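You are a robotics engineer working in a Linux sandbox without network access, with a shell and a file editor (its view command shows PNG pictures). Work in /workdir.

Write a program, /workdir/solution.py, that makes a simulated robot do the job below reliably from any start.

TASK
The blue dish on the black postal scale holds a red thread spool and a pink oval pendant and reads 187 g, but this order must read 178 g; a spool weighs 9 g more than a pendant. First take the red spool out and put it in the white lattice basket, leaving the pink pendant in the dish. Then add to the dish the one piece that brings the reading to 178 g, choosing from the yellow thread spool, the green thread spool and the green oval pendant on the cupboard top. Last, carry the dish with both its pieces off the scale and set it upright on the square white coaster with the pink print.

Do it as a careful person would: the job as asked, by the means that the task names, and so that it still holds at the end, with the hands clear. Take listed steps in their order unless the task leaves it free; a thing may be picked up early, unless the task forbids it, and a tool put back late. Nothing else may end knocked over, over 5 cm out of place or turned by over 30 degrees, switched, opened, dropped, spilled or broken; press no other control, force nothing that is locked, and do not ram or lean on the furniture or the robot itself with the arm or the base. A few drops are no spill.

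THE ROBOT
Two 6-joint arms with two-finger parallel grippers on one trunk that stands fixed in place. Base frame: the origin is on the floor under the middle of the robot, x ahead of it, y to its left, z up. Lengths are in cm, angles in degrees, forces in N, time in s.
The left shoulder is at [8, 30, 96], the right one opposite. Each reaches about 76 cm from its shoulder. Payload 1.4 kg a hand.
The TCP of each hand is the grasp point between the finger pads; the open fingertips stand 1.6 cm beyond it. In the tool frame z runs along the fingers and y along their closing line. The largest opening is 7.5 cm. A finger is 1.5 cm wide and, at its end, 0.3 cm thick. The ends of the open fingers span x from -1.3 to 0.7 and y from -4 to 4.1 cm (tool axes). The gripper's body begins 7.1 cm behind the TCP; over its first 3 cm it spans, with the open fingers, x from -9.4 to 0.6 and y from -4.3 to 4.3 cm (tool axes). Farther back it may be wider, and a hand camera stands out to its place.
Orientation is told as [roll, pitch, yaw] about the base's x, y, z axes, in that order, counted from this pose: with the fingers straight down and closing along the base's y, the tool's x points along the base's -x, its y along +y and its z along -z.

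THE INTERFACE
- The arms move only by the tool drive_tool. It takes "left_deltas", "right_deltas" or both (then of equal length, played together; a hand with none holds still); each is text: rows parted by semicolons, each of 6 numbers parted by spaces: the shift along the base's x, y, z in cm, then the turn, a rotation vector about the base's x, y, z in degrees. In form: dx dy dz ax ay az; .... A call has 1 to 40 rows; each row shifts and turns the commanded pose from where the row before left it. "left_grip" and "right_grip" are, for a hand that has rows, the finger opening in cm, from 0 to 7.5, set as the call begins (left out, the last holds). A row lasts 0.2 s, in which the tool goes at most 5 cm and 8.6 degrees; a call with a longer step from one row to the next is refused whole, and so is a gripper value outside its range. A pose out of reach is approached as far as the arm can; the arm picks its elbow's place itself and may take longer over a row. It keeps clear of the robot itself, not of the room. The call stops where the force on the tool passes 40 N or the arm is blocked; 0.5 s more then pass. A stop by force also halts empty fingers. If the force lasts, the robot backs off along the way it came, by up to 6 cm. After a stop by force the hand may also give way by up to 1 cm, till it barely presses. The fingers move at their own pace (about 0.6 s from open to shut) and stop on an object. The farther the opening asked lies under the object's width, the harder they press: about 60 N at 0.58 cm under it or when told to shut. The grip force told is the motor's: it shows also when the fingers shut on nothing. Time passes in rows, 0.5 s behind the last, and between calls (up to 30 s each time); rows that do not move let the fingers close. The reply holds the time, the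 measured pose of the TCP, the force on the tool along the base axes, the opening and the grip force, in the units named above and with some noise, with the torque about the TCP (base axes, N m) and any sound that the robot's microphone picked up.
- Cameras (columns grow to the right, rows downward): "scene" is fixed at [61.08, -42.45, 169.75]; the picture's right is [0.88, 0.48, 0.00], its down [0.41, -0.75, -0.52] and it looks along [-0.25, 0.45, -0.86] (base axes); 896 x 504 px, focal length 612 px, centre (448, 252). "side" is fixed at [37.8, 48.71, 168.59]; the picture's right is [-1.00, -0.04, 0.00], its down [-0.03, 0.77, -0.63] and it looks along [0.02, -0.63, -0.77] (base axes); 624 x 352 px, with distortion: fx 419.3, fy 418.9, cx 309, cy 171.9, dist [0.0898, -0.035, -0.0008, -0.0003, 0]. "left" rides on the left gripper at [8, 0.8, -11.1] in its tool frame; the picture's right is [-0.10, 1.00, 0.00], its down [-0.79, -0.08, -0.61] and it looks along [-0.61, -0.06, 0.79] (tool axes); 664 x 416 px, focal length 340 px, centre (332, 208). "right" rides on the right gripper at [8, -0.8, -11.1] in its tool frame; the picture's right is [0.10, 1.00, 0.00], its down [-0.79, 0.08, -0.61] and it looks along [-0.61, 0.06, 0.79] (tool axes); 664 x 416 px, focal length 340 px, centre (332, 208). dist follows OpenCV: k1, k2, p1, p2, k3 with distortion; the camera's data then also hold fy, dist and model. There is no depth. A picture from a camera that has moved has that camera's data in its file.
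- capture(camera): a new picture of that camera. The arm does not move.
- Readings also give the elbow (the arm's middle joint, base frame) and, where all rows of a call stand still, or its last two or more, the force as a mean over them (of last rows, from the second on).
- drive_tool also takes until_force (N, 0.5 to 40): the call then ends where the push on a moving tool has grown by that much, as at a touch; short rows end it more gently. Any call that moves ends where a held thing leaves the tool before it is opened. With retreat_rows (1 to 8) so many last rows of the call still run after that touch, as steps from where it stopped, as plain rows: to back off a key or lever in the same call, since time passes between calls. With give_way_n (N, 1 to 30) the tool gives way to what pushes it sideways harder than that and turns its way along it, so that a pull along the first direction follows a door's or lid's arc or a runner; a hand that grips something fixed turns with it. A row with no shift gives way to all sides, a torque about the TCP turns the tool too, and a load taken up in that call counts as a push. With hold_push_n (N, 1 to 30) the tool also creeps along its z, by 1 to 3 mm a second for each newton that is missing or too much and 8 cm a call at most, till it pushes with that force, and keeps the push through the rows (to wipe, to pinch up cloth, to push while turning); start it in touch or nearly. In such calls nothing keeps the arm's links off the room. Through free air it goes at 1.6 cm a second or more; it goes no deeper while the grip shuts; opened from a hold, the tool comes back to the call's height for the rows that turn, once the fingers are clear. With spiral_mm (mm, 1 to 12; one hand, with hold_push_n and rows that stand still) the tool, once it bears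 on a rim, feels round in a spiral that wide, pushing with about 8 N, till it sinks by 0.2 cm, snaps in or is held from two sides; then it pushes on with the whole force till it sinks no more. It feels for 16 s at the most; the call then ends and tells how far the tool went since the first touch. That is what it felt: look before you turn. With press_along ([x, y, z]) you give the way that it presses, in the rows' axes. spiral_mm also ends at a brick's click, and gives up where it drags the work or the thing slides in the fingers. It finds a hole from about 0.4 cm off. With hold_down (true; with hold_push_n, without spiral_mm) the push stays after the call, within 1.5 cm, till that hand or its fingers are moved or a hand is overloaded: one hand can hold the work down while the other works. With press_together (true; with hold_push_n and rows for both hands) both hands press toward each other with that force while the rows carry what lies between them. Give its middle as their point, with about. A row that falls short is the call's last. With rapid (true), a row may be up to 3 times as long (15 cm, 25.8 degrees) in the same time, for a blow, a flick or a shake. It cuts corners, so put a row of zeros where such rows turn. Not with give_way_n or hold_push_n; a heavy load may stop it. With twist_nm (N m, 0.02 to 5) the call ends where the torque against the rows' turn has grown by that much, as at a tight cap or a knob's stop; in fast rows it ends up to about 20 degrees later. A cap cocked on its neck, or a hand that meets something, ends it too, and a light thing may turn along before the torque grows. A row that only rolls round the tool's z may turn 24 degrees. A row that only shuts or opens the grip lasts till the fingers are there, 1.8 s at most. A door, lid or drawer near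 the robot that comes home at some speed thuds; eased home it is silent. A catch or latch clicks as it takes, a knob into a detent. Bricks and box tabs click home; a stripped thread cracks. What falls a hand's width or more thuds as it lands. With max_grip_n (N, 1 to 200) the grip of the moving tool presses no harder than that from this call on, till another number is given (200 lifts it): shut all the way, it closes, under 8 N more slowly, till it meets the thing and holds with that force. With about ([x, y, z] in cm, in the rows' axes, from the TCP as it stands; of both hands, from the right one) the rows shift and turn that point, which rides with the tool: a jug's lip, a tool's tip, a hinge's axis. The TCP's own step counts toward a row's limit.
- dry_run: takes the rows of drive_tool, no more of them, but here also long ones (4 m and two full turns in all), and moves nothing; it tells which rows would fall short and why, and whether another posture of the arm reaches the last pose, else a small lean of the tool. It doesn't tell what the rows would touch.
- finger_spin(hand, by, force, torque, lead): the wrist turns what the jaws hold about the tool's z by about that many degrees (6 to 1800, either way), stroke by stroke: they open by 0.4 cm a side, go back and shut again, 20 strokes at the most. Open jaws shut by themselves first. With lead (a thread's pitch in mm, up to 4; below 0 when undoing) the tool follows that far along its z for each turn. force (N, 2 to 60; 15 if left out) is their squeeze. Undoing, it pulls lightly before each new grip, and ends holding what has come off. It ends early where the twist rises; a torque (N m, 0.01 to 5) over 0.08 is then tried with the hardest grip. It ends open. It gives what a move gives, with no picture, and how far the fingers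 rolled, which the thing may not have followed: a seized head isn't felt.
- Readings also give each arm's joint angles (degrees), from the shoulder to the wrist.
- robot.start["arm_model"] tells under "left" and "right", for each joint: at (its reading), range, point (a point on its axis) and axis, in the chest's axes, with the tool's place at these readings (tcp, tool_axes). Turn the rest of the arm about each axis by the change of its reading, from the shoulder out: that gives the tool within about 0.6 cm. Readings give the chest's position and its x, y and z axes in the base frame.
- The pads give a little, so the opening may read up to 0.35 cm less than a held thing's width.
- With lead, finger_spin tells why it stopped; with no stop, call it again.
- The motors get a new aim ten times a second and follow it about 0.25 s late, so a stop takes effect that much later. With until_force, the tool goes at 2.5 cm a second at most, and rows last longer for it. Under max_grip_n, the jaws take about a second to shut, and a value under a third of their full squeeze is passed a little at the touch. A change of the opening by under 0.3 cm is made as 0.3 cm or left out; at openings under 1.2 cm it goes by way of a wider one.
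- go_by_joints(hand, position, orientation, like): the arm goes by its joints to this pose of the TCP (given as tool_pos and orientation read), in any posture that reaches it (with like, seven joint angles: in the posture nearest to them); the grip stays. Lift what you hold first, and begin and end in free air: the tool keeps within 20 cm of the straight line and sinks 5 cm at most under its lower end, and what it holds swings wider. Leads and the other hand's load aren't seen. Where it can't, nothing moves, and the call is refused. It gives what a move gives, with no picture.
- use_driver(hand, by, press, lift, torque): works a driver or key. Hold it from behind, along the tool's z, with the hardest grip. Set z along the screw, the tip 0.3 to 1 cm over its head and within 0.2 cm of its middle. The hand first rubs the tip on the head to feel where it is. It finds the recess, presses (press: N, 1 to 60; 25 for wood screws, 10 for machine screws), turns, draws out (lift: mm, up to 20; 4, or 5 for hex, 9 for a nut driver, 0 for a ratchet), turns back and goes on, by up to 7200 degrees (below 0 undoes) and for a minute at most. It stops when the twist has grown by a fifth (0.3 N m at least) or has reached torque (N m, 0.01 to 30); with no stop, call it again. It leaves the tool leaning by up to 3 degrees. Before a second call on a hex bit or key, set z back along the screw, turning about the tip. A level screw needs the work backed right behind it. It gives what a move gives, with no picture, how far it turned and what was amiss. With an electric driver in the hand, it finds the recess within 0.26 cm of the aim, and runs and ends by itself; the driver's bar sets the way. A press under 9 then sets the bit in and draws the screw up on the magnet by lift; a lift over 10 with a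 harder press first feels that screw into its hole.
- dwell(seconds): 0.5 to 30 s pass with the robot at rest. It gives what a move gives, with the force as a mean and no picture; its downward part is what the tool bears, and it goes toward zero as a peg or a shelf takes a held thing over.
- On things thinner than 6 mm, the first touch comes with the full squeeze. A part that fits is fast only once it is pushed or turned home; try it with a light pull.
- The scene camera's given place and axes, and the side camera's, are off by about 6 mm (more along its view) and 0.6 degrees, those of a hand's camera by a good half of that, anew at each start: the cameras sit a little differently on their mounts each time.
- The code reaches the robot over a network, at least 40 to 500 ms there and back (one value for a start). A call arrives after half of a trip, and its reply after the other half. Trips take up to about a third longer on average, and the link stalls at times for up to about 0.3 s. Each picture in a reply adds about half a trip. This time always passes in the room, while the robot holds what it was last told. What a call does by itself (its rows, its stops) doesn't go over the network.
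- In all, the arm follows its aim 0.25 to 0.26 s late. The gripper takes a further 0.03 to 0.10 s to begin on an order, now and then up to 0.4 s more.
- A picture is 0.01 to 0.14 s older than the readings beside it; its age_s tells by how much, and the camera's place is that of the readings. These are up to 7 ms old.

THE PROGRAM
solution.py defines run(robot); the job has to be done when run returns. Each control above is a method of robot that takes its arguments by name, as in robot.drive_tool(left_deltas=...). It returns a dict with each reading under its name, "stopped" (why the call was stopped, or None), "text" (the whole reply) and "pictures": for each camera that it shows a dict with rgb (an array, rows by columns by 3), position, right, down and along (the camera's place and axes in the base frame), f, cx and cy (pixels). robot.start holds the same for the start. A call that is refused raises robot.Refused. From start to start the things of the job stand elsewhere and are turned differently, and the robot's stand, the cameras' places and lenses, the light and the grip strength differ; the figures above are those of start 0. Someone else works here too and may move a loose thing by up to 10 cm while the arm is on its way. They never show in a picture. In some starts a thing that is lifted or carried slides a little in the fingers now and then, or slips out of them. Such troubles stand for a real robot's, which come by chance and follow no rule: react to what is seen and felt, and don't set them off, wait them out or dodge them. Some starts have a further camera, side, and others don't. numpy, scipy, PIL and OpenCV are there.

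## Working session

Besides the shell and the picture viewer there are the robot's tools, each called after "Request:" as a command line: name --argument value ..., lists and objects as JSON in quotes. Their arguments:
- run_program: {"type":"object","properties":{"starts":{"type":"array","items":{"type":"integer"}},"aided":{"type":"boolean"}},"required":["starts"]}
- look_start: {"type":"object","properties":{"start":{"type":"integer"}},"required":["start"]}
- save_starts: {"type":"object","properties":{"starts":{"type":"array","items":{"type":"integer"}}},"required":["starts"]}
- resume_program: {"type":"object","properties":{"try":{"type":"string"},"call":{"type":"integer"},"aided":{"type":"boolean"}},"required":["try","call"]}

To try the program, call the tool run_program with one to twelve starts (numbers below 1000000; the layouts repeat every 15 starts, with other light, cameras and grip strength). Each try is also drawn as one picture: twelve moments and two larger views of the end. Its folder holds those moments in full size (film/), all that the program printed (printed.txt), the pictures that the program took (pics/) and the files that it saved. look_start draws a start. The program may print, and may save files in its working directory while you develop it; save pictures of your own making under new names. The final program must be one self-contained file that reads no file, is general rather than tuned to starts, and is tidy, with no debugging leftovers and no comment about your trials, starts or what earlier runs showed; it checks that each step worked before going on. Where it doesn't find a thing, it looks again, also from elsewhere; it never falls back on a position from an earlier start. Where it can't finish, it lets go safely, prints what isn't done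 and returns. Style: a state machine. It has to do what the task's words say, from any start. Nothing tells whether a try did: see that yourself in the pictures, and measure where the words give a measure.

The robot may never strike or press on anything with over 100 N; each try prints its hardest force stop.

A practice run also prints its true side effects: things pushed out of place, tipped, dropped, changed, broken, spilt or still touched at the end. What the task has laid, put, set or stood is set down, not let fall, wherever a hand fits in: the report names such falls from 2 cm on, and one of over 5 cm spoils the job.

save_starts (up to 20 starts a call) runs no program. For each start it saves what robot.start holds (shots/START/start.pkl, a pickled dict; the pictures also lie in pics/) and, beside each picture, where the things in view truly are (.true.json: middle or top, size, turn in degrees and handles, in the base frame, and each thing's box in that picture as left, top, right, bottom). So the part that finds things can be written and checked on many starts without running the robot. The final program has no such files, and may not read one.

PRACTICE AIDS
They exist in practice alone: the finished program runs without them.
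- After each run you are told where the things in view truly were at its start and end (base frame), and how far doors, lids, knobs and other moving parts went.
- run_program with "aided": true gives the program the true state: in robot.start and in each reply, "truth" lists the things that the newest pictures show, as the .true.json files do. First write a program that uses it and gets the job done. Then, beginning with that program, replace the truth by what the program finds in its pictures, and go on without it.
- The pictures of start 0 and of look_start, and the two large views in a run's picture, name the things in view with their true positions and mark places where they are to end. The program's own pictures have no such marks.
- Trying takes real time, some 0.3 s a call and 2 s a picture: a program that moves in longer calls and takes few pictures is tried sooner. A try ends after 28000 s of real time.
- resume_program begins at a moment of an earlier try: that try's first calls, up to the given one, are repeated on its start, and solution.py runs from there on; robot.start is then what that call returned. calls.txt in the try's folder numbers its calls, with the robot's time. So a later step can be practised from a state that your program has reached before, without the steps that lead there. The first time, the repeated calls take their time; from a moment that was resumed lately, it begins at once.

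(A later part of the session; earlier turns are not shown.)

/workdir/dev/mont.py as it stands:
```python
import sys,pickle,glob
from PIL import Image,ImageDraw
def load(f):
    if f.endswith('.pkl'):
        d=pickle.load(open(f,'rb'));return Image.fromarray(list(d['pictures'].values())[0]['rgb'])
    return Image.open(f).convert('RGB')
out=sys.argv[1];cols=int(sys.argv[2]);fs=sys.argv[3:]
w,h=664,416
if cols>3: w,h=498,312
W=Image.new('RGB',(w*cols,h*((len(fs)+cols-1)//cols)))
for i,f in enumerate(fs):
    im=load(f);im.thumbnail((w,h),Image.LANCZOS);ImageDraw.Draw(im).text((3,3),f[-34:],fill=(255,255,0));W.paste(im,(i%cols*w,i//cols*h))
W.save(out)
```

Request:
run_program --starts '[10,21,25,26,29,30]' --aided true

```text
start 10: the program ran to its end; ended at 572 s after 347 calls; force stops 0; side effects: bead dish was dragged, not carried; picture: runs/013_start10/film.png
truly, at the start (base frame, cm): thread spool middle [52.2, -2.8, 89.3], turned -94.0 degrees; white basket middle [47.0, -21.0, 88.0], turned -90.0 degrees; green resin pendant middle [48.4, 13.4, 85.4], turned -21.0 degrees; blue bead dish middle [52.6, -1.0, 89.3], turned -90.0 degrees; pink inked coaster middle [58.9, 16.2, 85.2], turned -154.0 degrees; thread spool middle [41.0, 23.0, 87.1], turned -90.0 degrees; pink paper tape middle [47.8, -23.5, 86.0], turned -141.0 degrees; thread spool middle [59.0, 31.0, 87.1], turned -90.0 degrees; purple paper tape middle [45.8, -17.7, 86.8], turned -141.0 degrees; postal scale tare button middle [42.2, -6.5, 86.9], slid to -0.0 (shut 0.0, open 0.2); postal scale middle [50.8, -1.0, 85.9], turned -90.0 degrees; pink resin pendant middle [54.1, -0.7, 87.6], turned -87.0 degrees; sponge middle [65.0, -25.0, 86.6]; desk lamp middle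 [58.9, -39.0, 107.8], turned -90.0 degrees; tags drawer middle [76.2, 31.0, 87.4], slid to 0.0 (shut 0.0, open 11.0); charms drawer middle [76.2, 31.0, 94.3], slid to 0.0 (shut 0.0, open 11.0)
truly, at the end (base frame, cm): thread spool middle [49.5, -19.9, 87.4], turned -126.0 degrees; white basket middle [47.2, -21.0, 88.0], turned -90.0 degrees; green resin pendant middle [51.4, 4.4, 87.2], turned 80.0 degrees; blue bead dish middle [52.9, -4.1, 89.3], turned -115.0 degrees; pink inked coaster middle [58.9, 16.2, 85.2], turned -154.0 degrees; thread spool middle [41.0, 23.0, 87.1], turned -90.0 degrees; purple paper tape middle [45.8, -17.7, 86.8], turned -142.0 degrees; pink paper tape middle [48.0, -23.5, 86.0], turned -141.0 degrees; postal scale tare button middle [42.2, -6.5, 86.9], slid to -0.0 (shut 0.0, open 0.2); thread spool middle [59.0, 31.0, 87.1], turned -90.0 degrees; desk lamp middle [58.9, -39.0, 107.8], turned -90.0 degrees; postal scale middle [50.8, -1.0, 85.9], turned -90.0 degrees; pink resin pendant middle [54.3, -4.4, 87.6], turned -112.0 degrees; sponge middle [65.0, -25.0, 86.6]; desk lamp switch middle [66.1, -43.7, 87.2], slid to -0.0 (shut 0.0, open 0.2)
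truly, parts that move: postal scale tare button slides from 0 (shut) to 2 (open) mm: -0 at the start, -0 to -0 on the way, -0 at the end; tags drawer slides from 0 (shut) to 110 (open) mm: 0 at the start, 0 to 0 on the way, 0 at the end; charms drawer slides from 0 (shut) to 110 (open) mm: 0 at the start, 0 to 0 on the way, 0 at the end; erasers drawer slides from 0 (shut) to 110 (open) mm: 0 at the start, 0 to 0 on the way, 0 at the end; thread drawer slides from 0 (shut) to 110 (open) mm: 0 at the start, 0 to 0 on the way, 0 at the end; tape drawer slides from 0 (shut) to 110 (open) mm: 0 at the start, 0 to 0 on the way, 0 at the end; resin lamp start key slides from 0 (shut) to 2 (open) mm: -0 at the start, -0 to -0 on the way, -0 at the end; desk lamp switch slides from 0 (shut) to 2 (open) mm: -0 at the start, -0 to -0 on the way, -0 at the end
CARRY: dropped
CARRY: dropped
APPROACH: the right arm doesn't reach there
SEARCH: the green pendant wasn't found
APPROACH: the right arm doesn't reach there
SEARCH: the green pendant wasn't found
APPROACH: the right arm doesn't reach there
APPROACH: the right arm doesn't reach there
APPROACH: the right arm doesn't reach there
APPROACH: the right arm doesn't reach there
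Not done: the green pendant in the dish.
Not done: the dish on the coaster.

start 21: the program ran to its end; ended at 1156 s after 973 calls; force stops 0; side effects: none; picture: runs/013_start21/film.png
truly, at the start (base frame, cm): thread spool middle [52.2, -2.8, 89.3], turned -94.0 degrees; white basket middle [47.0, -21.0, 88.0], turned -90.0 degrees; green resin pendant middle [41.1, 14.6, 85.4], turned 38.0 degrees; blue bead dish middle [52.6, -1.0, 89.3], turned -90.0 degrees; pink inked coaster middle [58.8, 17.2, 85.2], turned 98.0 degrees; thread spool middle [41.0, 23.0, 87.1], turned -90.0 degrees; pink paper tape middle [47.8, -23.5, 86.0], turned -141.0 degrees; thread spool middle [59.0, 31.0, 87.1], turned -90.0 degrees; purple paper tape middle [45.8, -17.7, 86.8], turned -141.0 degrees; postal scale tare button middle [42.2, -6.5, 86.9], slid to -0.0 (shut 0.0, open 0.2); postal scale middle [50.8, -1.0, 85.9], turned -90.0 degrees; pink resin pendant middle [54.1, -0.7, 87.6], turned -87.0 degrees; sponge middle [65.0, -25.0, 86.6]; desk lamp middle [58.9, -39.0, 107.8], turned -90.0 degrees; tags drawer middle [76.2, 31.0, 87.4], slid to 0.0 (shut 0.0, open 11.0); charms drawer middle [76.2, 31.0, 94.3], slid to 0.0 (shut 0.0, open 11.0)
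truly, at the end (base frame, cm): thread spool middle [50.8, -2.2, 88.9], turned -25.0 degrees; white basket middle [47.0, -21.0, 88.0], turned -90.0 degrees; green resin pendant middle [41.1, 14.6, 85.4], turned 38.0 degrees; blue bead dish middle [52.2, -1.5, 89.3], turned -94.0 degrees; pink inked coaster middle [58.8, 17.2, 85.2], turned 98.0 degrees; thread spool middle [41.0, 23.0, 87.1], turned -90.0 degrees; pink paper tape middle [47.8, -23.5, 86.0], turned -141.0 degrees; purple paper tape middle [45.8, -17.7, 86.8], turned -141.0 degrees; postal scale tare button middle [42.2, -6.5, 86.9], slid to -0.0 (shut 0.0, open 0.2); thread spool middle [59.0, 31.0, 87.1], turned -90.0 degrees; desk lamp middle [58.9, -39.0, 107.8], turned -90.0 degrees; postal scale middle [50.8, -1.0, 85.9], turned -90.0 degrees; sponge middle [65.0, -25.0, 86.6]; pink resin pendant middle [53.8, -1.2, 87.6], turned -88.0 degrees; desk lamp switch middle [66.1, -43.7, 87.2], slid to -0.0 (shut 0.0, open 0.2)
truly, parts that move: postal scale tare button slides from 0 (shut) to 2 (open) mm: -0 at the start, -0 to -0 on the way, -0 at the end; tags drawer slides from 0 (shut) to 110 (open) mm: 0 at the start, 0 to 0 on the way, 0 at the end; charms drawer slides from 0 (shut) to 110 (open) mm: 0 at the start, 0 to 0 on the way, 0 at the end; erasers drawer slides from 0 (shut) to 110 (open) mm: 0 at the start, 0 to 0 on the way, 0 at the end; tape drawer slides from 0 (shut) to 110 (open) mm: 0 at the start, 0 to 0 on the way, 0 at the end; clips drawer slides from 0 (shut) to 110 (open) mm: 0 at the start, 0 to 0 on the way, 0 at the end; desk lamp switch slides from 0 (shut) to 2 (open) mm: -0 at the start, -0 to -0 on the way, -0 at the end; glue remover spray trigger turns from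 0 (shut) to 20 (open) degrees: -0 at the start, -0 to -0 on the way, -0 at the end
CARRY: dropped
GRASP: the hand doesn't come into line for the red spool in the basket
GRASP: the hand doesn't come into line for the red spool in the basket
GRASP: the hand doesn't come into line for the red spool in the basket
GRASP: the hand doesn't come into line for the red spool in the basket
GRASP: the hand doesn't come into line for the red spool in the basket
GRASP: the hand doesn't come into line for the red spool in the basket
GRASP: the hand doesn't come into line for the red spool in the basket
GRASP: the hand doesn't come into line for the red spool in the basket
GRASP: the hand doesn't come into line for the red spool in the basket
Not done: the red spool in the basket.
Not done: the green pendant in the dish.
Not done: the dish on the coaster.

start 25: the program ran to its end; ended at 229 s after 138 calls; force stops 0; side effects: none; picture: runs/013_start25/film.png
truly, at the start (base frame, cm): thread spool middle [52.2, -2.8, 89.3], turned -94.0 degrees; white basket middle [47.0, -21.0, 88.0], turned -90.0 degrees; green resin pendant middle [48.4, 13.4, 85.4], turned -21.0 degrees; blue bead dish middle [52.6, -1.0, 89.3], turned -90.0 degrees; pink inked coaster middle [58.9, 16.2, 85.2], turned -154.0 degrees; thread spool middle [41.0, 23.0, 87.1], turned -90.0 degrees; pink paper tape middle [47.8, -23.5, 86.0], turned -141.0 degrees; thread spool middle [59.0, 31.0, 87.1], turned -90.0 degrees; purple paper tape middle [45.8, -17.7, 86.8], turned -141.0 degrees; postal scale tare button middle [42.2, -6.5, 86.9], slid to -0.0 (shut 0.0, open 0.2); postal scale middle [50.8, -1.0, 85.9], turned -90.0 degrees; pink resin pendant middle [54.1,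 -0.7, 87.6], turned -87.0 degrees; sponge middle [65.0, -25.0, 86.6]; desk lamp middle [58.9, -39.0, 107.8], turned -90.0 degrees; tags drawer middle [76.2, 31.0, 87.4], slid to 0.0 (shut 0.0, open 11.0); charms drawer middle [76.2, 31.0, 94.3], slid to 0.0 (shut 0.0, open 11.0)
truly, at the end (base frame, cm): thread spool middle [52.7, -12.3, 86.4], turned -122.0 degrees; white basket middle [47.0, -21.0, 88.0], turned -90.0 degrees; green resin pendant middle [48.4, 13.4, 85.4], turned -21.0 degrees; blue bead dish middle [52.0, -2.9, 89.3], turned -84.0 degrees; pink inked coaster middle [58.9, 16.2, 85.2], turned -154.0 degrees; thread spool middle [41.0, 23.0, 87.1], turned -90.0 degrees; pink paper tape middle [47.8, -23.5, 86.0], turned -141.0 degrees; purple paper tape middle [45.8, -17.7, 86.8], turned -141.0 degrees; postal scale tare button middle [42.2, -6.5, 86.9], slid to -0.0 (shut 0.0, open 0.2); thread spool middle [59.0, 31.0, 87.1], turned -90.0 degrees; desk lamp middle [58.9, -39.0, 107.8], turned -90.0 degrees; postal scale middle [50.8, -1.0, 85.9], turned -90.0 degrees; pink resin pendant middle [53.5, -2.4, 87.6], turned -81.0 degrees; sponge middle [65.0, -25.0, 86.6]
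truly, parts that move: postal scale tare button slides from 0 (shut) to 2 (open) mm: -0 at the start, -0 to -0 on the way, -0 at the end; tags drawer slides from 0 (shut) to 110 (open) mm: 0 at the start, 0 to 0 on the way, 0 at the end; charms drawer slides from 0 (shut) to 110 (open) mm: 0 at the start, 0 to 0 on the way, 0 at the end; erasers drawer slides from 0 (shut) to 110 (open) mm: 0 at the start, 0 to 0 on the way, 0 at the end; tape drawer slides from 0 (shut) to 110 (open) mm: 0 at the start, 0 to 0 on the way, 0 at the end; resin lamp start key slides from 0 (shut) to 2 (open) mm: -0 at the start, -0 to -0 on the way, -0 at the end; glue remover spray trigger turns from 0 (shut) to 20 (open) degrees: -0 at the start, -0 to -0 on the way, -0 at the end; desk lamp switch slides from 0 (shut) to 2 (open) mm: -0 at the start, -0 to -0 on the way, -0 at the end
CARRY: dropped
APPROACH: the red spool isn't where it was
APPROACH: the red spool isn't where it was
APPROACH: the red spool isn't where it was
APPROACH: the red spool isn't where it was
APPROACH: the red spool isn't where it was
APPROACH: the red spool isn't where it was
APPROACH: the red spool isn't where it was
APPROACH: the red spool isn't where it was
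APPROACH: the red spool isn't where it was
Not done: the red spool in the basket.
Not done: the green pendant in the dish.
Not done: the dish on the coaster.

start 26: the program ran to its end; ended at 1126 s after 721 calls; force stops 0; side effects: none; picture: runs/013_start26/film.png
truly, at the start (base frame, cm): thread spool middle [52.2, -2.8, 89.3], turned -94.0 degrees; white basket middle [47.0, -21.0, 88.0], turned -90.0 degrees; green resin pendant middle [44.6, 12.9, 85.4], turned -15.0 degrees; blue bead dish middle [52.6, -1.0, 89.3], turned -90.0 degrees; pink inked coaster middle [57.3, 20.9, 85.2], turned 134.0 degrees; thread spool middle [41.0, 23.0, 87.1], turned -90.0 degrees; pink paper tape middle [47.8, -23.5, 86.0], turned -141.0 degrees; thread spool middle [59.0, 31.0, 87.1], turned -90.0 degrees; purple paper tape middle [45.8, -17.7, 86.8], turned -141.0 degrees; postal scale tare button middle [42.2, -6.5, 86.9], slid to -0.0 (shut 0.0, open 0.2); postal scale middle [50.8, -1.0, 85.9], turned -90.0 degrees; pink resin pendant middle [54.1, -0.7, 87.6], turned -87.0 degrees; sponge middle [65.0, -25.0, 86.6]; desk lamp middle [58.9, -39.0, 107.8], turned -90.0 degrees; tags drawer middle [76.2, 31.0, 87.4], slid to 0.0 (shut 0.0, open 11.0); charms drawer middle [76.2, 31.0, 94.3], slid to 0.0 (shut 0.0, open 11.0)
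truly, at the end (base frame, cm): thread spool middle [48.8, -21.9, 87.6], turned -43.0 degrees; white basket middle [47.2, -20.9, 88.0], turned -90.0 degrees; green resin pendant middle [48.1, 4.5, 87.2], turned -19.0 degrees; blue bead dish middle [51.1, -3.4, 89.3], turned -71.0 degrees; pink inked coaster middle [57.3, 20.9, 85.2], turned 134.0 degrees; thread spool middle [41.0, 23.0, 87.1], turned -90.0 degrees; pink paper tape middle [47.8, -23.3, 86.0], turned -145.0 degrees; purple paper tape middle [46.1, -17.6, 86.8], turned -141.0 degrees; postal scale tare button middle [42.2, -6.5, 86.9], slid to -0.0 (shut 0.0, open 0.2); thread spool middle [59.0, 31.0, 87.1], turned -90.0 degrees; desk lamp middle [58.9, -39.0, 107.8], turned -90.0 degrees; pink resin pendant middle [52.5, -2.5, 87.6], turned -67.0 degrees; postal scale middle [50.8, -1.0, 85.9], turned -90.0 degrees; sponge middle [65.0, -25.0, 86.6]; desk lamp switch middle [66.1, -43.7, 87.2], slid to -0.0 (shut 0.0, open 0.2)
truly, parts that move: postal scale tare button slides from 0 (shut) to 2 (open) mm: -0 at the start, -0 to -0 on the way, -0 at the end; tags drawer slides from 0 (shut) to 110 (open) mm: 0 at the start, 0 to 0 on the way, 0 at the end; charms drawer slides from 0 (shut) to 110 (open) mm: 0 at the start, 0 to 0 on the way, 0 at the end; erasers drawer slides from 0 (shut) to 110 (open) mm: 0 at the start, 0 to 0 on the way, 0 at the end; tape drawer slides from 0 (shut) to 110 (open) mm: 0 at the start, 0 to 0 on the way, 0 at the end; resin lamp start key slides from 0 (shut) to 2 (open) mm: -0 at the start, -0 to -0 on the way, -0 at the end; desk lamp switch slides from 0 (shut) to 2 (open) mm: -0 at the start, -0 to -0 on the way, -0 at the end; glue remover spray trigger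 turns from 0 (shut) to 20 (open) degrees: -0 at the start, -0 to -0 on the way, -0 at the end
CARRY: dropped
GRASP: the hand doesn't come into line for the red spool in the basket
GRASP: the hand doesn't come into line for the red spool in the basket
GRASP: the hand doesn't come into line for the red spool in the basket
GRASP: the hand doesn't come into line for the red spool in the basket
GRASP: the hand doesn't come into line for the red spool in the basket
CARRY: dropped
APPROACH: the right arm doesn't reach there
APPROACH: the right arm doesn't reach there
APPROACH: the right arm doesn't reach there
Not done: the green pendant in the dish.
Not done: the dish on the coaster.

start 29: the program ran to its end; ended at 259 s after 203 calls; force stops 0; side effects: washi tipped; picture: runs/013_start29/film.png
truly, at the start (base frame, cm): thread spool middle [47.2, 2.2, 89.3], turned -94.0 degrees; white basket middle [42.0, -16.0, 88.0], turned -90.0 degrees; green resin pendant middle [43.3, 18.0, 85.4], turned -53.0 degrees; blue bead dish middle [47.6, 4.0, 89.3], turned -90.0 degrees; pink inked coaster middle [51.7, 21.5, 85.2], turned -95.0 degrees; thread spool middle [36.0, 28.0, 87.1], turned -90.0 degrees; thread spool middle [54.0, 36.0, 87.1], turned -90.0 degrees; pink paper tape middle [42.8, -18.5, 86.0], turned -141.0 degrees; purple paper tape middle [40.8, -12.7, 86.8], turned -141.0 degrees; postal scale middle [45.8, 4.0, 85.9], turned -90.0 degrees; pink resin pendant middle [49.1, 4.3, 87.6], turned -87.0 degrees; postal scale tare button middle [37.2, -1.5, 86.9], slid to -0.0 (shut 0.0, open 0.2); desk lamp middle [53.9, -34.0, 107.8], turned -90.0 degrees; sponge middle [60.0, -20.0, 86.6]; erasers drawer middle [71.2, 25.7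, 87.4], slid to 0.0 (shut 0.0, open 11.0); desk lamp switch middle [61.1, -38.7, 87.2], slid to -0.0 (shut 0.0, open 0.2)
truly, at the end (base frame, cm): thread spool middle [43.0, -13.1, 86.7], turned 164.0 degrees; white basket middle [41.2, -15.6, 88.0], turned -88.0 degrees; green resin pendant middle [51.0, 23.0, 86.6], turned 22.0 degrees; blue bead dish middle [51.7, 21.5, 87.9], turned -89.0 degrees; pink inked coaster middle [51.7, 21.5, 85.2], turned -95.0 degrees; thread spool middle [36.0, 28.0, 87.1], turned -90.0 degrees; pink paper tape middle [41.9, -19.1, 86.0], turned -138.0 degrees; purple paper tape middle [39.8, -13.7, 87.7], turned -124.0 degrees; thread spool middle [54.0, 36.0, 87.1], turned -90.0 degrees; postal scale tare button middle [37.2, -1.5, 86.9], slid to -0.0 (shut 0.0, open 0.2); pink resin pendant middle [53.3, 21.9, 86.1], turned -85.0 degrees; desk lamp middle [53.9, -34.0, 107.8], turned -90.0 degrees; sponge middle [60.0, -20.0, 86.6]; desk lamp switch middle [61.1, -38.7, 87.2], slid to -0.0 (shut 0.0, open 0.2); postal scale middle [45.8, 4.0, 85.9], turned -90.0 degrees; resin lamp start key middle [56.8, 66.0, 94.0], slid to -0.0 (shut 0.0, open 0.2)
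truly, parts that move: postal scale tare button slides from 0 (shut) to 2 (open) mm: -0 at the start, -0 to -0 on the way, -0 at the end; erasers drawer slides from 0 (shut) to 110 (open) mm: 0 at the start, 0 to 0 on the way, 0 at the end; desk lamp switch slides from 0 (shut) to 2 (open) mm: -0 at the start, -0 to -0 on the way, -0 at the end; tags drawer slides from 0 (shut) to 110 (open) mm: 0 at the start, 0 to 0 on the way, 0 at the end; tape drawer slides from 0 (shut) to 110 (open) mm: 0 at the start, 0 to 0 on the way, 0 at the end; charms drawer slides from 0 (shut) to 110 (open) mm: 0 at the start, 0 to 0 on the way, 0 at the end; resin lamp start key slides from 0 (shut) to 2 (open) mm: -0 at the start, -0 to -0 on the way, -0 at the end; glue remover spray trigger turns from 0 (shut) to 20 (open) degrees: -0 at the start, -0 to -0 on the way, -0 at the end
CARRY: dropped
CARRY: dropped

start 30: the program ran to its end; ended at 475 s after 332 calls; force stops 0; side effects: bead dish was dragged, not carried; picture: runs/013_start30/film.png
truly, at the start (base frame, cm): thread spool middle [52.2, -2.8, 89.3], turned -94.0 degrees; white basket middle [47.0, -21.0, 88.0], turned -90.0 degrees; green resin pendant middle [39.7, 12.0, 85.4], turned 100.0 degrees; blue bead dish middle [52.6, -1.0, 89.3], turned -90.0 degrees; pink inked coaster middle [60.9, 17.8, 85.2], turned -80.0 degrees; thread spool middle [41.0, 23.0, 87.1], turned -90.0 degrees; pink paper tape middle [47.8, -23.5, 86.0], turned -141.0 degrees; thread spool middle [59.0, 31.0, 87.1], turned -90.0 degrees; purple paper tape middle [45.8, -17.7, 86.8], turned -141.0 degrees; postal scale tare button middle [42.2, -6.5, 86.9], slid to -0.0 (shut 0.0, open 0.2); postal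 scale middle [50.8, -1.0, 85.9], turned -90.0 degrees; pink resin pendant middle [54.1, -0.7, 87.6], turned -87.0 degrees; sponge middle [65.0, -25.0, 86.6]; desk lamp middle [58.9, -39.0, 107.8], turned -90.0 degrees; tags drawer middle [76.2, 31.0, 87.4], slid to 0.0 (shut 0.0, open 11.0); charms drawer middle [76.2, 31.0, 94.3], slid to 0.0 (shut 0.0, open 11.0)
truly, at the end (base frame, cm): thread spool middle [50.3, -4.1, 88.6], turned 178.0 degrees; white basket middle [47.0, -21.0, 88.0], turned -90.0 degrees; green resin pendant middle [39.7, 12.0, 85.4], turned 100.0 degrees; blue bead dish middle [51.9, -4.5, 89.3], turned -83.0 degrees; pink inked coaster middle [60.9, 17.8, 85.2], turned -80.0 degrees; thread spool middle [41.0, 23.0, 87.1], turned -90.0 degrees; pink paper tape middle [47.8, -23.5, 86.0], turned -141.0 degrees; purple paper tape middle [45.8, -17.7, 86.8], turned -141.0 degrees; postal scale tare button middle [42.2, -6.5, 86.9], slid to -0.0 (shut 0.0, open 0.2); thread spool middle [59.0, 31.0, 87.1], turned -90.0 degrees; desk lamp middle [58.9, -39.0, 107.8], turned -90.0 degrees; pink resin pendant middle [53.7, -5.0, 87.6], turned -89.0 degrees; postal scale middle [50.8, -1.0, 85.9], turned -90.0 degrees; sponge middle [65.0, -25.0, 86.6]; desk lamp switch middle [66.1, -43.7, 87.2], slid to -0.0 (shut 0.0, open 0.2)
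truly, parts that move: postal scale tare button slides from 0 (shut) to 2 (open) mm: -0 at the start, -0 to -0 on the way, -0 at the end; tags drawer slides from 0 (shut) to 110 (open) mm: 0 at the start, 0 to 0 on the way, 0 at the end; charms drawer slides from 0 (shut) to 110 (open) mm: 0 at the start, 0 to 0 on the way, 0 at the end; erasers drawer slides from 0 (shut) to 110 (open) mm: 0 at the start, 0 to 0 on the way, 0 at the end; thread drawer slides from 0 (shut) to 110 (open) mm: 0 at the start, 0 to 0 on the way, 0 at the end; tape drawer slides from 0 (shut) to 110 (open) mm: 0 at the start, 0 to 0 on the way, 0 at the end; clips drawer slides from 0 (shut) to 110 (open) mm: 0 at the start, 0 to 0 on the way, 0 at the end; desk lamp switch slides from 0 (shut) to 2 (open) mm: -0 at the start, -0 to -0 on the way, -0 at the end
CARRY: dropped
GRASP: the hand doesn't come into line for the red spool in the basket
GRASP: the hand doesn't come into line for the red spool in the basket
APPROACH: the right arm doesn't reach there
APPROACH: the right arm doesn't reach there
APPROACH: the right arm doesn't reach there
APPROACH: the right arm doesn't reach there
APPROACH: the right arm doesn't reach there
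APPROACH: the right arm doesn't reach there
APPROACH: the right arm doesn't reach there
Not done: the red spool in the basket.
Not done: the green pendant in the dish.
Not done: the dish on the coaster.
```

```bash
cd /workdir; for s in 21 30; do echo "#### $s"; sed -n '/DROPPED/,$p' runs/013_start$s/log.txt | grep -v 'twist\|capture\|fit dish\|FIT dish\|tape\|fit scale\|fit basket\|fit coaster\|^#' | sed 's/the red spool in the basket//' | cut -c1-150 | sed -n 1,34p; done
```

```text
#### 21
!! DROPPED red spool 0.11 [51.28 -5.01 96.53]
!! Setback('dropped')
== recover  cpu 3.0
== survey  cpu 3.0
== choose  cpu 3.5
== check  cpu 3.5
   NOFIT red spool 4 [50.42 -0.67 87.14] share 0.17 shown 0.64
   fit red spool [49.18 -2.17 89.35] lean 103.5 share 0.96 shown 0.39 err [ 0.34 -0.02 -0.15] true tilt 78
== search  cpu 4.8
   NOFIT red spool 4 [51.19 -0.9  87.3 ] share 0.24 shown 0.93
   fit red spool [48.69 -2.25 89.91] lean 104.8 share 0.91 shown 0.74 err [-0.18 -0.06  0.36] true tilt 78
== approach  cpu 6.1
   plan grasp [50.2  -1.57 90.03] heading 28 az 33 lean 27
   fit red spool [48.68 -2.37 89.99] lean 104.7 share 0.94 shown 0.65 err [-0.18 -0.2   0.44] true tilt 78
   NOFIT pink pendant 2 [54.08  0.04 87.32] share 0.44 shown 1.00
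   NOFIT pink pendant 2 [53.48 -0.34 87.82] share 0.51 shown 1.00
   plan grasp [50.25 -1.68 90.15] heading 28 az 33 lean 22
== take  cpu 6.9
   lowered, off [-0.06  0.02  0.47] 0.5deg
   fit red spool [48.59 -2.24 89.9 ] lean 104.6 share 0.77 shown 0.70 err [-0.27 -0.07  0.36] true tilt 78
   lowered, off [ 0.19  0.08 -0.49] 0.2deg
   fit red spool [48.23 -2.54 90.1 ] lean 103.4 share 0.86 shown 0.39 err [-0.62 -0.37  0.6 ] true tilt 78
== approach  cpu 7.2
   plan grasp [50.46 -1.34 90.04] heading 28 az 33 lean 25
   fit red spool [48.47 -2.4  90.01] lean 104.7 share 0.94 shown 0.66 err [-0.37 -0.25  0.46] true tilt 78
   NOFIT pink pendant 2 [54.02  0.01 87.33] share 0.50 shown 1.00
   NOFIT pink pendant 2 [53.4  -0.34 87.79] share 0.54 shown 1.00
   plan grasp [50.05 -1.73 90.17] heading 27 az 33 lean 22
== take  cpu 8.0
   lowered, off [-0.06 -0.01  0.5 ] 0.7deg
   fit red spool [48.69 -2.47 89.88] lean 104.5 share 0.83 shown 0.70 err [-0.15 -0.33  0.34] true tilt 78
   lowered, off [ 0.07 -0.14  0.09] 0.4deg
   fit red spool [48.45 -2.34 90.01] lean 104.0 share 0.82 shown 0.44 err [-0.4  -0.17  0.49] true tilt 78
== approach  cpu 8.3
#### 30
!! DROPPED red spool 0.43 [ 49.76 -10.92  96.61]
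!! Setback('dropped')
== recover  cpu 2.7
== survey  cpu 2.7
== choose  cpu 3.3
== check  cpu 3.3
   NOFIT red spool 4 [51.34 -3.69 87.07] share 0.37 shown 1.00
   fit red spool [52.07 -5.69 88.24] lean 93.2 share 0.77 shown 0.89 err [ 0.81  0.45 -0.48] true tilt 90
== search  cpu 4.8
   fit red spool [51.71 -5.69 88.12] lean 91.2 share 0.75 shown 1.00 err [ 0.36  0.46 -0.52] true tilt 90
== approach  cpu 5.0
   plan grasp [51.75 -4.02 88.72] heading 89 az 30 lean 30
   fit red spool [51.56 -5.94 88.52] lean 91.3 share 0.80 shown 0.97 err [ 0.1   0.21 -0.13] true tilt 90
   NOFIT pink pendant 2 [53.57 -3.6  87.12] share 0.51 shown 1.00
   NOFIT pink pendant 2 [53.73 -2.63 86.31] share 0.57 shown 1.00
   plan grasp [51.52 -4.33 89.07] heading -268 az 29 lean 35
== take  cpu 5.7
   lowered, off [-0.09  0.03  0.41] 0.2deg
   fit red spool [51.27 -5.82 88.66] lean 90.7 share 0.76 shown 0.78 err [-0.21  0.33  0.04] true tilt 90
   lowered, off [0.19 0.04 0.38] 0.6deg
   NOFIT red spool 3 [51.45 -6.04 88.69] share 0.82 shown 0.15
   NOFIT red spool 120 [50.09 -5.26 88.86] share 0.89 shown 0.26
== approach  cpu 7.4
   plan grasp [51.09 -4.31 89.28] heading -268 az 30 lean 30
   fit red spool [51.55 -6.06 88.63] lean 91.5 share 0.81 shown 0.97 err [ 0.07  0.09 -0.02] true tilt 90
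   NOFIT pink pendant 2 [53.59 -3.47 87.05] share 0.47 shown 1.00
   NOFIT pink pendant 2 [53.64 -3.21 86.77] share 0.54 shown 1.00
   plan grasp [51.49 -4.45 89.18] heading -268 az 29 lean 35
== take  cpu 8.1
   lowered, off [-0.07 -0.03 -0.11] 0.0deg
   fit red spool [51.32 -5.96 88.74] lean 90.8 share 0.81 shown 0.73 err [-0.15  0.19  0.11] true tilt 90
   lowered, off [0.11 0.06 0.33] 0.9deg
   NOFIT red spool 3
   NOFIT red spool 120 [52.72 -6.3  88.86] share 0.46 shown 0.39
```

```bash
cd /workdir && F() { grep -v 'twist\|capture\|fit dish\|FIT dish\|tape\|fit scale\|fit basket\|fit coaster\|^#\|pink pend\|w spool\|n spool' | sed 's/the red spool in the basket//; s/the green pendant in the dish//; s/cpu.*//' | cut -c1-150; }; echo "### 25"; sed -n '/DROPPED/,$p' runs/013_start25/log.txt | F | sed -n 1,48p; echo "### 10"; sed -n '/DROPPED green/,$p' runs/013_start10/log.txt | F | sed -n 1,22p
```

```text
### 25
!! DROPPED red spool 0.58 [ 49.06 -13.8   96.43]
!! Setback('dropped')
== recover  
== survey  
== choose  
== check  
   NOFIT red spool 3 [ 53.27 -12.21  84.92] share 0.30 shown 0.81
   fit red spool [ 53.45 -12.71  85.88] lean 65.4 share 0.72 shown 0.67 err [0.89 1.54 0.37] true tilt 90
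== search  
   NOFIT red spool 3 [ 52.52 -13.02  84.75] share 0.29 shown 1.00
   fit red spool [ 55.15 -13.31  85.59] lean 83.0 share 0.78 shown 1.00 err [ 0.57  0.01 -0.55] true tilt 90
== approach  
   plan grasp [ 52.99 -12.8   86.95] heading 61 az 20 lean 40
   NOFIT red spool 2 [ 52.11 -12.48  84.95] share 0.31 shown 1.00
   NOFIT red spool 106 [53.83 -8.89 85.51] share 0.53 shown 1.00
!! Setback("the red spool isn't where it was")
== recover  
== survey  
== choose  
== check  
   NOFIT red spool 3 [ 54.61 -13.68  86.35] share 0.41 shown 0.77
   fit red spool [ 53.31 -12.79  86.  ] lean 65.6 share 0.70 shown 0.67 err [0.74 1.46 0.49] true tilt 90
== search  
   NOFIT red spool 3 [ 53.15 -12.68  85.03] share 0.29 shown 1.00
   fit red spool [ 55.09 -13.37  85.56] lean 83.1 share 0.75 shown 1.00 err [ 0.51 -0.07 -0.58] true tilt 90
== approach  
   plan grasp [ 52.95 -12.84  87.  ] heading 62 az 20 lean 35
   NOFIT red spool 3 [ 54.91 -12.85  86.29] share 0.36 shown 1.00
   NOFIT red spool 120 [ 52.01 -12.57  85.47] share 0.55 shown 1.00
!! Setback("the red spool isn't where it was")
== recover  
== survey  
== choose  
== check  
   NOFIT red spool 3 [ 54.65 -13.8   86.34] share 0.35 shown 0.74
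   fit red spool [ 53.34 -12.92  86.  ] lean 66.3 share 0.72 shown 0.67 err [0.78 1.34 0.46] true tilt 90
== search  
   NOFIT red spool 3 [ 52.92 -12.62  85.34] share 0.24 shown 1.00
   fit red spool [ 55.12 -13.3   85.52] lean 82.0 share 0.77 shown 1.00 err [ 0.52 -0.04 -0.58] true tilt 90
== approach  
   plan grasp [ 52.97 -12.83  87.  ] heading 63 az 20 lean 35
   NOFIT red spool 3 [ 54.84 -13.05  86.36] share 0.37 shown 1.00
   NOFIT red spool 120 [ 54.92 -12.85  86.32] share 0.44 shown 1.00
!! Setback("the red spool isn't where it was")
== recover  
== survey  
== choose  
== check  
### 10
!! DROPPED green pendant 0.74 [50.37  1.22 95.2 ]
!! Setback('dropped')
== recover  
== survey  
   NOFIT pendant that lies face down 1 [ 63.38 -21.38  85.  ] share 0.46 shown 1.00
   fit pendant that lies face down [51.24  4.11 86.74] lean 1.0 share 1.00 shown 1.00
   NOFIT pendant that lies face down 1 [51.55  3.74 86.77] share 0.60 shown 1.00
   NOFIT pendant that lies face down 1 [ 61.13 -23.95  84.99] share 0.23 shown 1.00
   NOFIT pendant that lies face down 1 [40.85 22.41 84.99] share 0.40 shown 1.00
== choose  
== check  
   NOFIT green pendant 2 [51.59  4.09 86.67] share 0.15 shown 0.82
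   NOFIT green pendant 2 [52.11  3.63 86.61] share 0.23 shown 0.89
   NOFIT pendant that lies face down 1 [51.49  3.86 86.7 ] share 0.33 shown 0.90
   NOFIT pendant that lies face down 1
   NOFIT pendant that lies face down 1
   fit pendant that lies face down [54.93 -4.71 87.  ] lean 2.5 share 0.88 shown 1.00
== search  
   NOFIT green pendant 2 [51.5   4.3  86.66] share 0.13 shown 0.86
   NOFIT green pendant 2 [51.92  3.93 86.63] share 0.23 shown 0.90
   NOFIT pendant that lies face down 1 [41.21 23.97 84.98] share 0.73 shown 0.46
   NOFIT pendant that lies face down 1 [51.28  4.14 86.7 ] share 0.33 shown 0.90
```

```bash
cd /workdir && F() { grep -v 'twist\|capture\|fit dish\|FIT dish\|fit scale\|fit coaster\|^#\|pink pend\|w spool\|n spool' | sed 's/the red spool in the basket//; s/the green pendant in the dish//; s/cpu.*//' | cut -c1-170; }; echo "### 29"; sed -n '/DROPPED red/,/choose the green/p' runs/013_start29/log.txt | F | sed -n 1,48p
```

```text
### 29
!! DROPPED red spool 0.26 [46.05 -3.22 96.55]
!! Setback('dropped')
== recover  
   lowered, off [0.1  0.2  0.62] 0.8deg
== survey  
   fit basket [ 41.68 -15.08  86.76] lean 0.5 share 1.00 shown 1.00 err [-0.3   0.9   1.76] true tilt 0
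== choose  
== check  
   fit basket [ 41.83 -16.07  85.66] lean 2.5 share 0.97 shown 0.98 err [-0.1  -0.18  0.66] true tilt 0
   fit red spool [45.94  1.66 87.12] lean 0.4 share 0.75 shown 0.34 err [-1.15 -0.44 -0.13] true tilt 4
   fit purple tape [ 40.95 -13.32  84.93] lean 0.8 share 0.92 shown 1.00 err [ 0.16 -0.61 -0.37] true tilt 0
   fit pink tape [ 43.34 -19.01  84.94] lean 0.4 share 1.00 shown 1.00 err [ 0.54 -0.51 -0.31] true tilt 0
== search  
   fit red spool [47.5   1.61 87.34] lean 1.9 share 0.81 shown 0.93 err [ 0.38 -0.43  0.09] true tilt 4
== approach  
   plan grasp [47.07  1.36 91.42] heading 37 az 37 lean 32
   fit red spool [47.63  1.66 87.29] lean 1.1 share 0.84 shown 0.75 err [ 0.5  -0.41  0.04] true tilt 4
   plan grasp [47.2   1.38 91.37] heading 37 az 37 lean 32
== take  
   lowered, off [ 0.12  0.04 -0.07] 0.1deg
   fit red spool [47.72  1.43 87.32] lean 1.8 share 0.76 shown 0.75 err [ 0.6  -0.61  0.07] true tilt 4
   lowered, off [-0.09 -0.04  0.08] 0.1deg
   fit red spool [48.06  1.62 87.19] lean 0.9 share 0.75 shown 0.60 err [ 0.93 -0.46 -0.06] true tilt 4
   fit red spool [47.92  1.51 89.45] lean 0.7 share 0.68 shown 0.86 err [ 0.92 -0.46 -0.1 ] true tilt 5
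== carry  
   plan release [ 43.49 -15.53  89.63] heading 17 az 21 lean 31 held [ 1.47 -0.09  4.14] [11.15 29.96 36.17] foot [2.22 1.25 0.32]
   fit red spool [ 43.74 -15.79  93.17] lean 0.8 share 0.68 shown 0.85 err [ 0.74 -0.36 -0.28] true tilt 5
   fit basket [ 42.12 -16.48  85.02] lean 1.0 share 1.00 shown 0.59 err [ 0.17 -0.49  0.02] true tilt 0
   fit purple tape [ 41.2  -13.32  85.07] lean 0.3 share 1.00 shown 0.61 err [ 0.39 -0.61 -0.23] true tilt 0
   fit pink tape [ 43.31 -19.05  85.27] lean 0.1 share 1.00 shown 0.39 err [ 0.51 -0.55  0.02] true tilt 0
   plan release [ 43.68 -15.24  89.6 ] heading -3 az 21 lean 31 held [ 1.46 -0.15  4.14] [11.69 29.45 36.04] foot [2.24 1.22 0.3 ]
== set_down  
   lowered, off [ 0.06 -0.03 -0.4 ] 0.1deg
   fit red spool [ 43.69 -15.84  90.6 ] lean 0.4 share 0.69 shown 0.84 err [ 0.59 -0.43 -0.25] true tilt 3
   fit basket [ 42.04 -16.49  85.04] lean 0.7 share 0.98 shown 0.91 err [ 0.08 -0.48  0.04] true tilt 0
   fit purple tape [ 41.02 -13.31  85.07] lean 0.2 share 0.75 shown 0.78 err [ 0.22 -0.61 -0.23] true tilt 0
   fit pink tape [ 43.36 -19.03  85.08] lean 0.3 share 0.86 shown 1.00 err [ 0.56 -0.53 -0.17] true tilt 0
   plan release [ 43.52 -15.38  89.61] heading -3 az 21 lean 31 held [ 1.46 -0.17  4.14] [11.84 29.2  35.98] foot [2.24 1.04 0.3 ]
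   lowered, off [-0.31 -0.19  0.38] 0.3deg
   lowered, off [0.66 0.22 1.04] 1.5deg
== check  
   fit basket [ 41.3  -15.8   85.58] lean 1.5 share 0.98 shown 1.00 err [ 0.08 -0.28  0.58] true tilt 0
== choose  
```

```bash
cd /workdir && sed -n '/== set_down the red/,/== check/p' runs/013_start29/log.txt | grep -v 'twist\|fit\|FIT' | cut -c1-150 | sed "s/{'until_force': 20.0}/u/"; grep -h -B1 'lowered' runs/01[01]*/log.txt >/dev/null; for r in runs/01[012]*; do echo -n "$(basename $r) "; sed -n '/== set_down the red/,/== check/p' $r/log.txt | grep 'lowered\|plan rel' | tail -3 | sed 's/.*foot/foot/; s/lowered, off//; s/[0-9.]*deg//' | tr -s ' ' | tr '\n' ' '; sed -n '/== set_down the red/,/== check/p' $r/log.txt | grep -c until; done; cd runs/013_start29; n=$(sed -n '/== set_down the red/,/== choose/p' log.txt | grep -o 'v[0-9]*_right'); python ../../dev/mont.py /tmp/m.png 2 $(for i in $n; do echo $i.jpg; done)
```

```text
== set_down the red spool in the basket cpu 5.8
#72 t89.4 r 11 d [-0.08  0.24  0.  ] 20deg -> [ 42.6  -15.92  97.27] F [-2.8, -1.4, -1.8] w 2.67 57.3   
#73 t90.5 r 2 d [ 0.14  0.14 -1.23] 1deg -> [ 42.84 -15.78  96.49] F [0.9, 0.0, 3.2] w 2.67 57.0 u  
#74 t91.6 r 2 d [-0.02  0.04 -1.  ] 0deg -> [ 42.87 -15.76  95.51] F [-0.8, -0.7, 1.1] w 2.67 57.1 u  
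#75 t92.6 r 2 d [-0.05  0.03 -1.  ] 0deg -> [ 42.86 -15.75  94.42] F [-2.6, -1.5, 0.4] w 2.67 56.5 u  
   lowered, off [ 0.06 -0.03 -0.4 ] 0.1deg
#76 capture v018_right
   plan release [ 43.52 -15.38  89.61] heading -3 az 21 lean 31 held [ 1.46 -0.17  4.14] [11.84 29.2  35.98] foot [2.24 1.04 0.3 ]
#77 t94.6 r 2 d [ 0.45  0.23 -0.8 ] 1deg -> [ 43.21 -15.57  93.53] F [-1.1, 0.6, 2.1] w 2.67 57.6 u  
   lowered, off [-0.31 -0.19  0.38] 0.3deg
#78 t96.2 r 4 d [ 0.22  0.14 -2.19] 0deg -> [ 43.63 -15.3   91.81] F [-0.3, 1.7, 3.6] w 2.67 57.1 u  
#79 t97.5 r 3 d [-0.07 -0.05 -1.33] 1deg -> [ 43.69 -15.35  90.51] F [-1.9, -0.7, 2.0] w 2.67 56.6 u  
#80 t98.5 r 2 d [-0.12 -0.02 -0.68] 1deg -> [ 43.76 -15.28  90.3 ] F [-5.2, -1.5, 3.1] w 2.67 56.7 u  
#81 t99.4 r 1 d [-0.17 -0.07 -0.57] 1deg -> [ 43.84 -15.31  90.27] F [-5.1, -1.7, 5.0] w 2.67 57.3 u  
#82 t100.3 r 1 d [-0.22 -0.05 -0.56] 1deg -> [ 44.09 -15.16  90.23] F [-0.4, 0.1, 8.4] w 2.67 56.9 u  
#83 t101.3 r 2 d [-0.4  -0.15 -0.54] 1deg -> [ 44.18 -15.16  90.19] F [-6.2, -2.3, 8.9] w 2.67 57.1 u  
   lowered, off [0.66 0.22 1.04] 1.5deg
#84 t102.4 r 2 d [0.52 0.18 1.12] 2deg -> [ 44.24 -15.13  90.25] F [-1.9, 0.1, 4.4] w 2.67 57.4   
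#85 t103.4 r 1 d [0. 0. 0.] 0deg -> [ 43.54 -15.21  89.22] F [-4.2, -2.9, 0.6] w 3.75 0.1 {'right_grip': 3.7199999999999998}  
#86 t105.4 r 7 d [-0.01 -0.13  4.  ] 0deg -> [ 42.83 -15.6   91.67] F [0.4, -0.4, -2.2] w 3.75 0.1   
#87 t106.9 r 4 d [0.   0.   5.88] 0deg -> [ 42.87 -15.65  97.68] F [-0.7, -0.2, -2.0] w 3.75 0.1   
== check the red spool in the basket cpu 6.6
010_start24 foot [2.2 1.1 0.3]  [ 0.12 0.07 -0.53]   [-0.05 -0.03 0.15]  9
010_start25 foot [2.31 0.86 0.3 ]  [-0.21 -0.23 -0.37]   [0.03 0.01 0.1 ]  9
010_start26 foot [2.35 0.98 0.3 ]  [-0.03 0.01 0.19]   [-0.01 0.01 0.06]  9
010_start27 foot [2.38 0.93 0.3 ]  [-0.14 -0.12 -0.03]   [0.01 0.08 0.04]  9
010_start28 foot [2.32 0.94 0.3 ]  [-0.26 -0.22 -0.44]   [0.11 0.06 0.12]  9
010_start29 foot [2.15 1.11 0.3 ]  [-0.05 -0.08 -0.26]   [-0. 0.01 0.18]  9
010_start30 foot [2.33 1.04 0.3 ]  [-0.27 -0.21 -0.31]   [0.06 0. 0.02]  10
010_start31 foot [2.32 0.85 0.3 ]  [-0.17 0.01 -0.1 ]   [-0.05 0.03 0.02]  9
010_start32 foot [2.27 1.07 0.3 ]  [ 0.09 -0.05 0.23]   [-0.02 0.01 -0.04]  9
011_start33 foot [2.06 0.98 0.3 ]  [-0.33 -0.04 -0.16]   [ 0.05 -0.01 0.17]  9
011_start34 foot [2.35 0.87 0.3 ]  [-0.08 -0.07 -0.34]   [-0.15 0.11 -0.43]  11
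011_start35 foot [2.29 1.03 0.3 ]  [0.15 0.1 0.16]   [0.04 0.03 0.15]  9
011_start36 foot [2.31 0.88 0.3 ]  [-0.36 -0.31 0.28]   [0.25 0.09 0.04]  8
011_start37 foot [2.32 0.63 0.3 ]  [-0.23 -0.11 -0.09]   [0.11 0.06 0.04]  9
011_start39 foot [2.31 1.09 0.3 ]  [-0.2 -0.12 -0.26]   [-0.05 0.06 0.05]  9
011_start40 foot [2.32 0.96 0.3 ]  [ 0.07 -0.1 -0.11]   [-0.07 -0.01 0.04]  9
011_start41 foot [2.34 0.79 0.3 ]  [-0.28 -0.12 -0.29]   [-0.09 0.02 0.08]  9
011_start42 foot [2.35 0.76 0.3 ]  [-0.73 -0.4 0.27]   [ 0.15 0.05 -0.04]  9
011_start43 foot [2.34 1.01 0.3 ]  [ 0.04 -0.11 -0.03]   [0.11 0.1 0.19]  9
011_start44 foot [2.24 0.87 0.3 ]  [-0.24 -0.22 0.01]   [-0.04 0.02 -0.01]  8
011_start45 foot [2.34 0.89 0.3 ]  [ 0.11 -0.11 0.34]   [ 0.14 0.05 -0.01]  9
012_start24 foot [2.3 0.9 0.3]  [-0.2 -0.15 -0.03]   [-0.08 0.03 0.2 ]  8
012_start25 foot [2.32 0.85 0.3 ]  [-0.32 -0.2 -0.46]   [-0. -0.08 0.03]  9
012_start26 foot [2.33 0.6 0.3 ]  [-0.48 -0.14 -0.43]   [-0.04 -0. 0.07]  9
012_start27 foot [2.37 0.94 0.3 ]  [-0.35 -0.12 -0.3 ]   [0.02 0.02 0.13]  9
```

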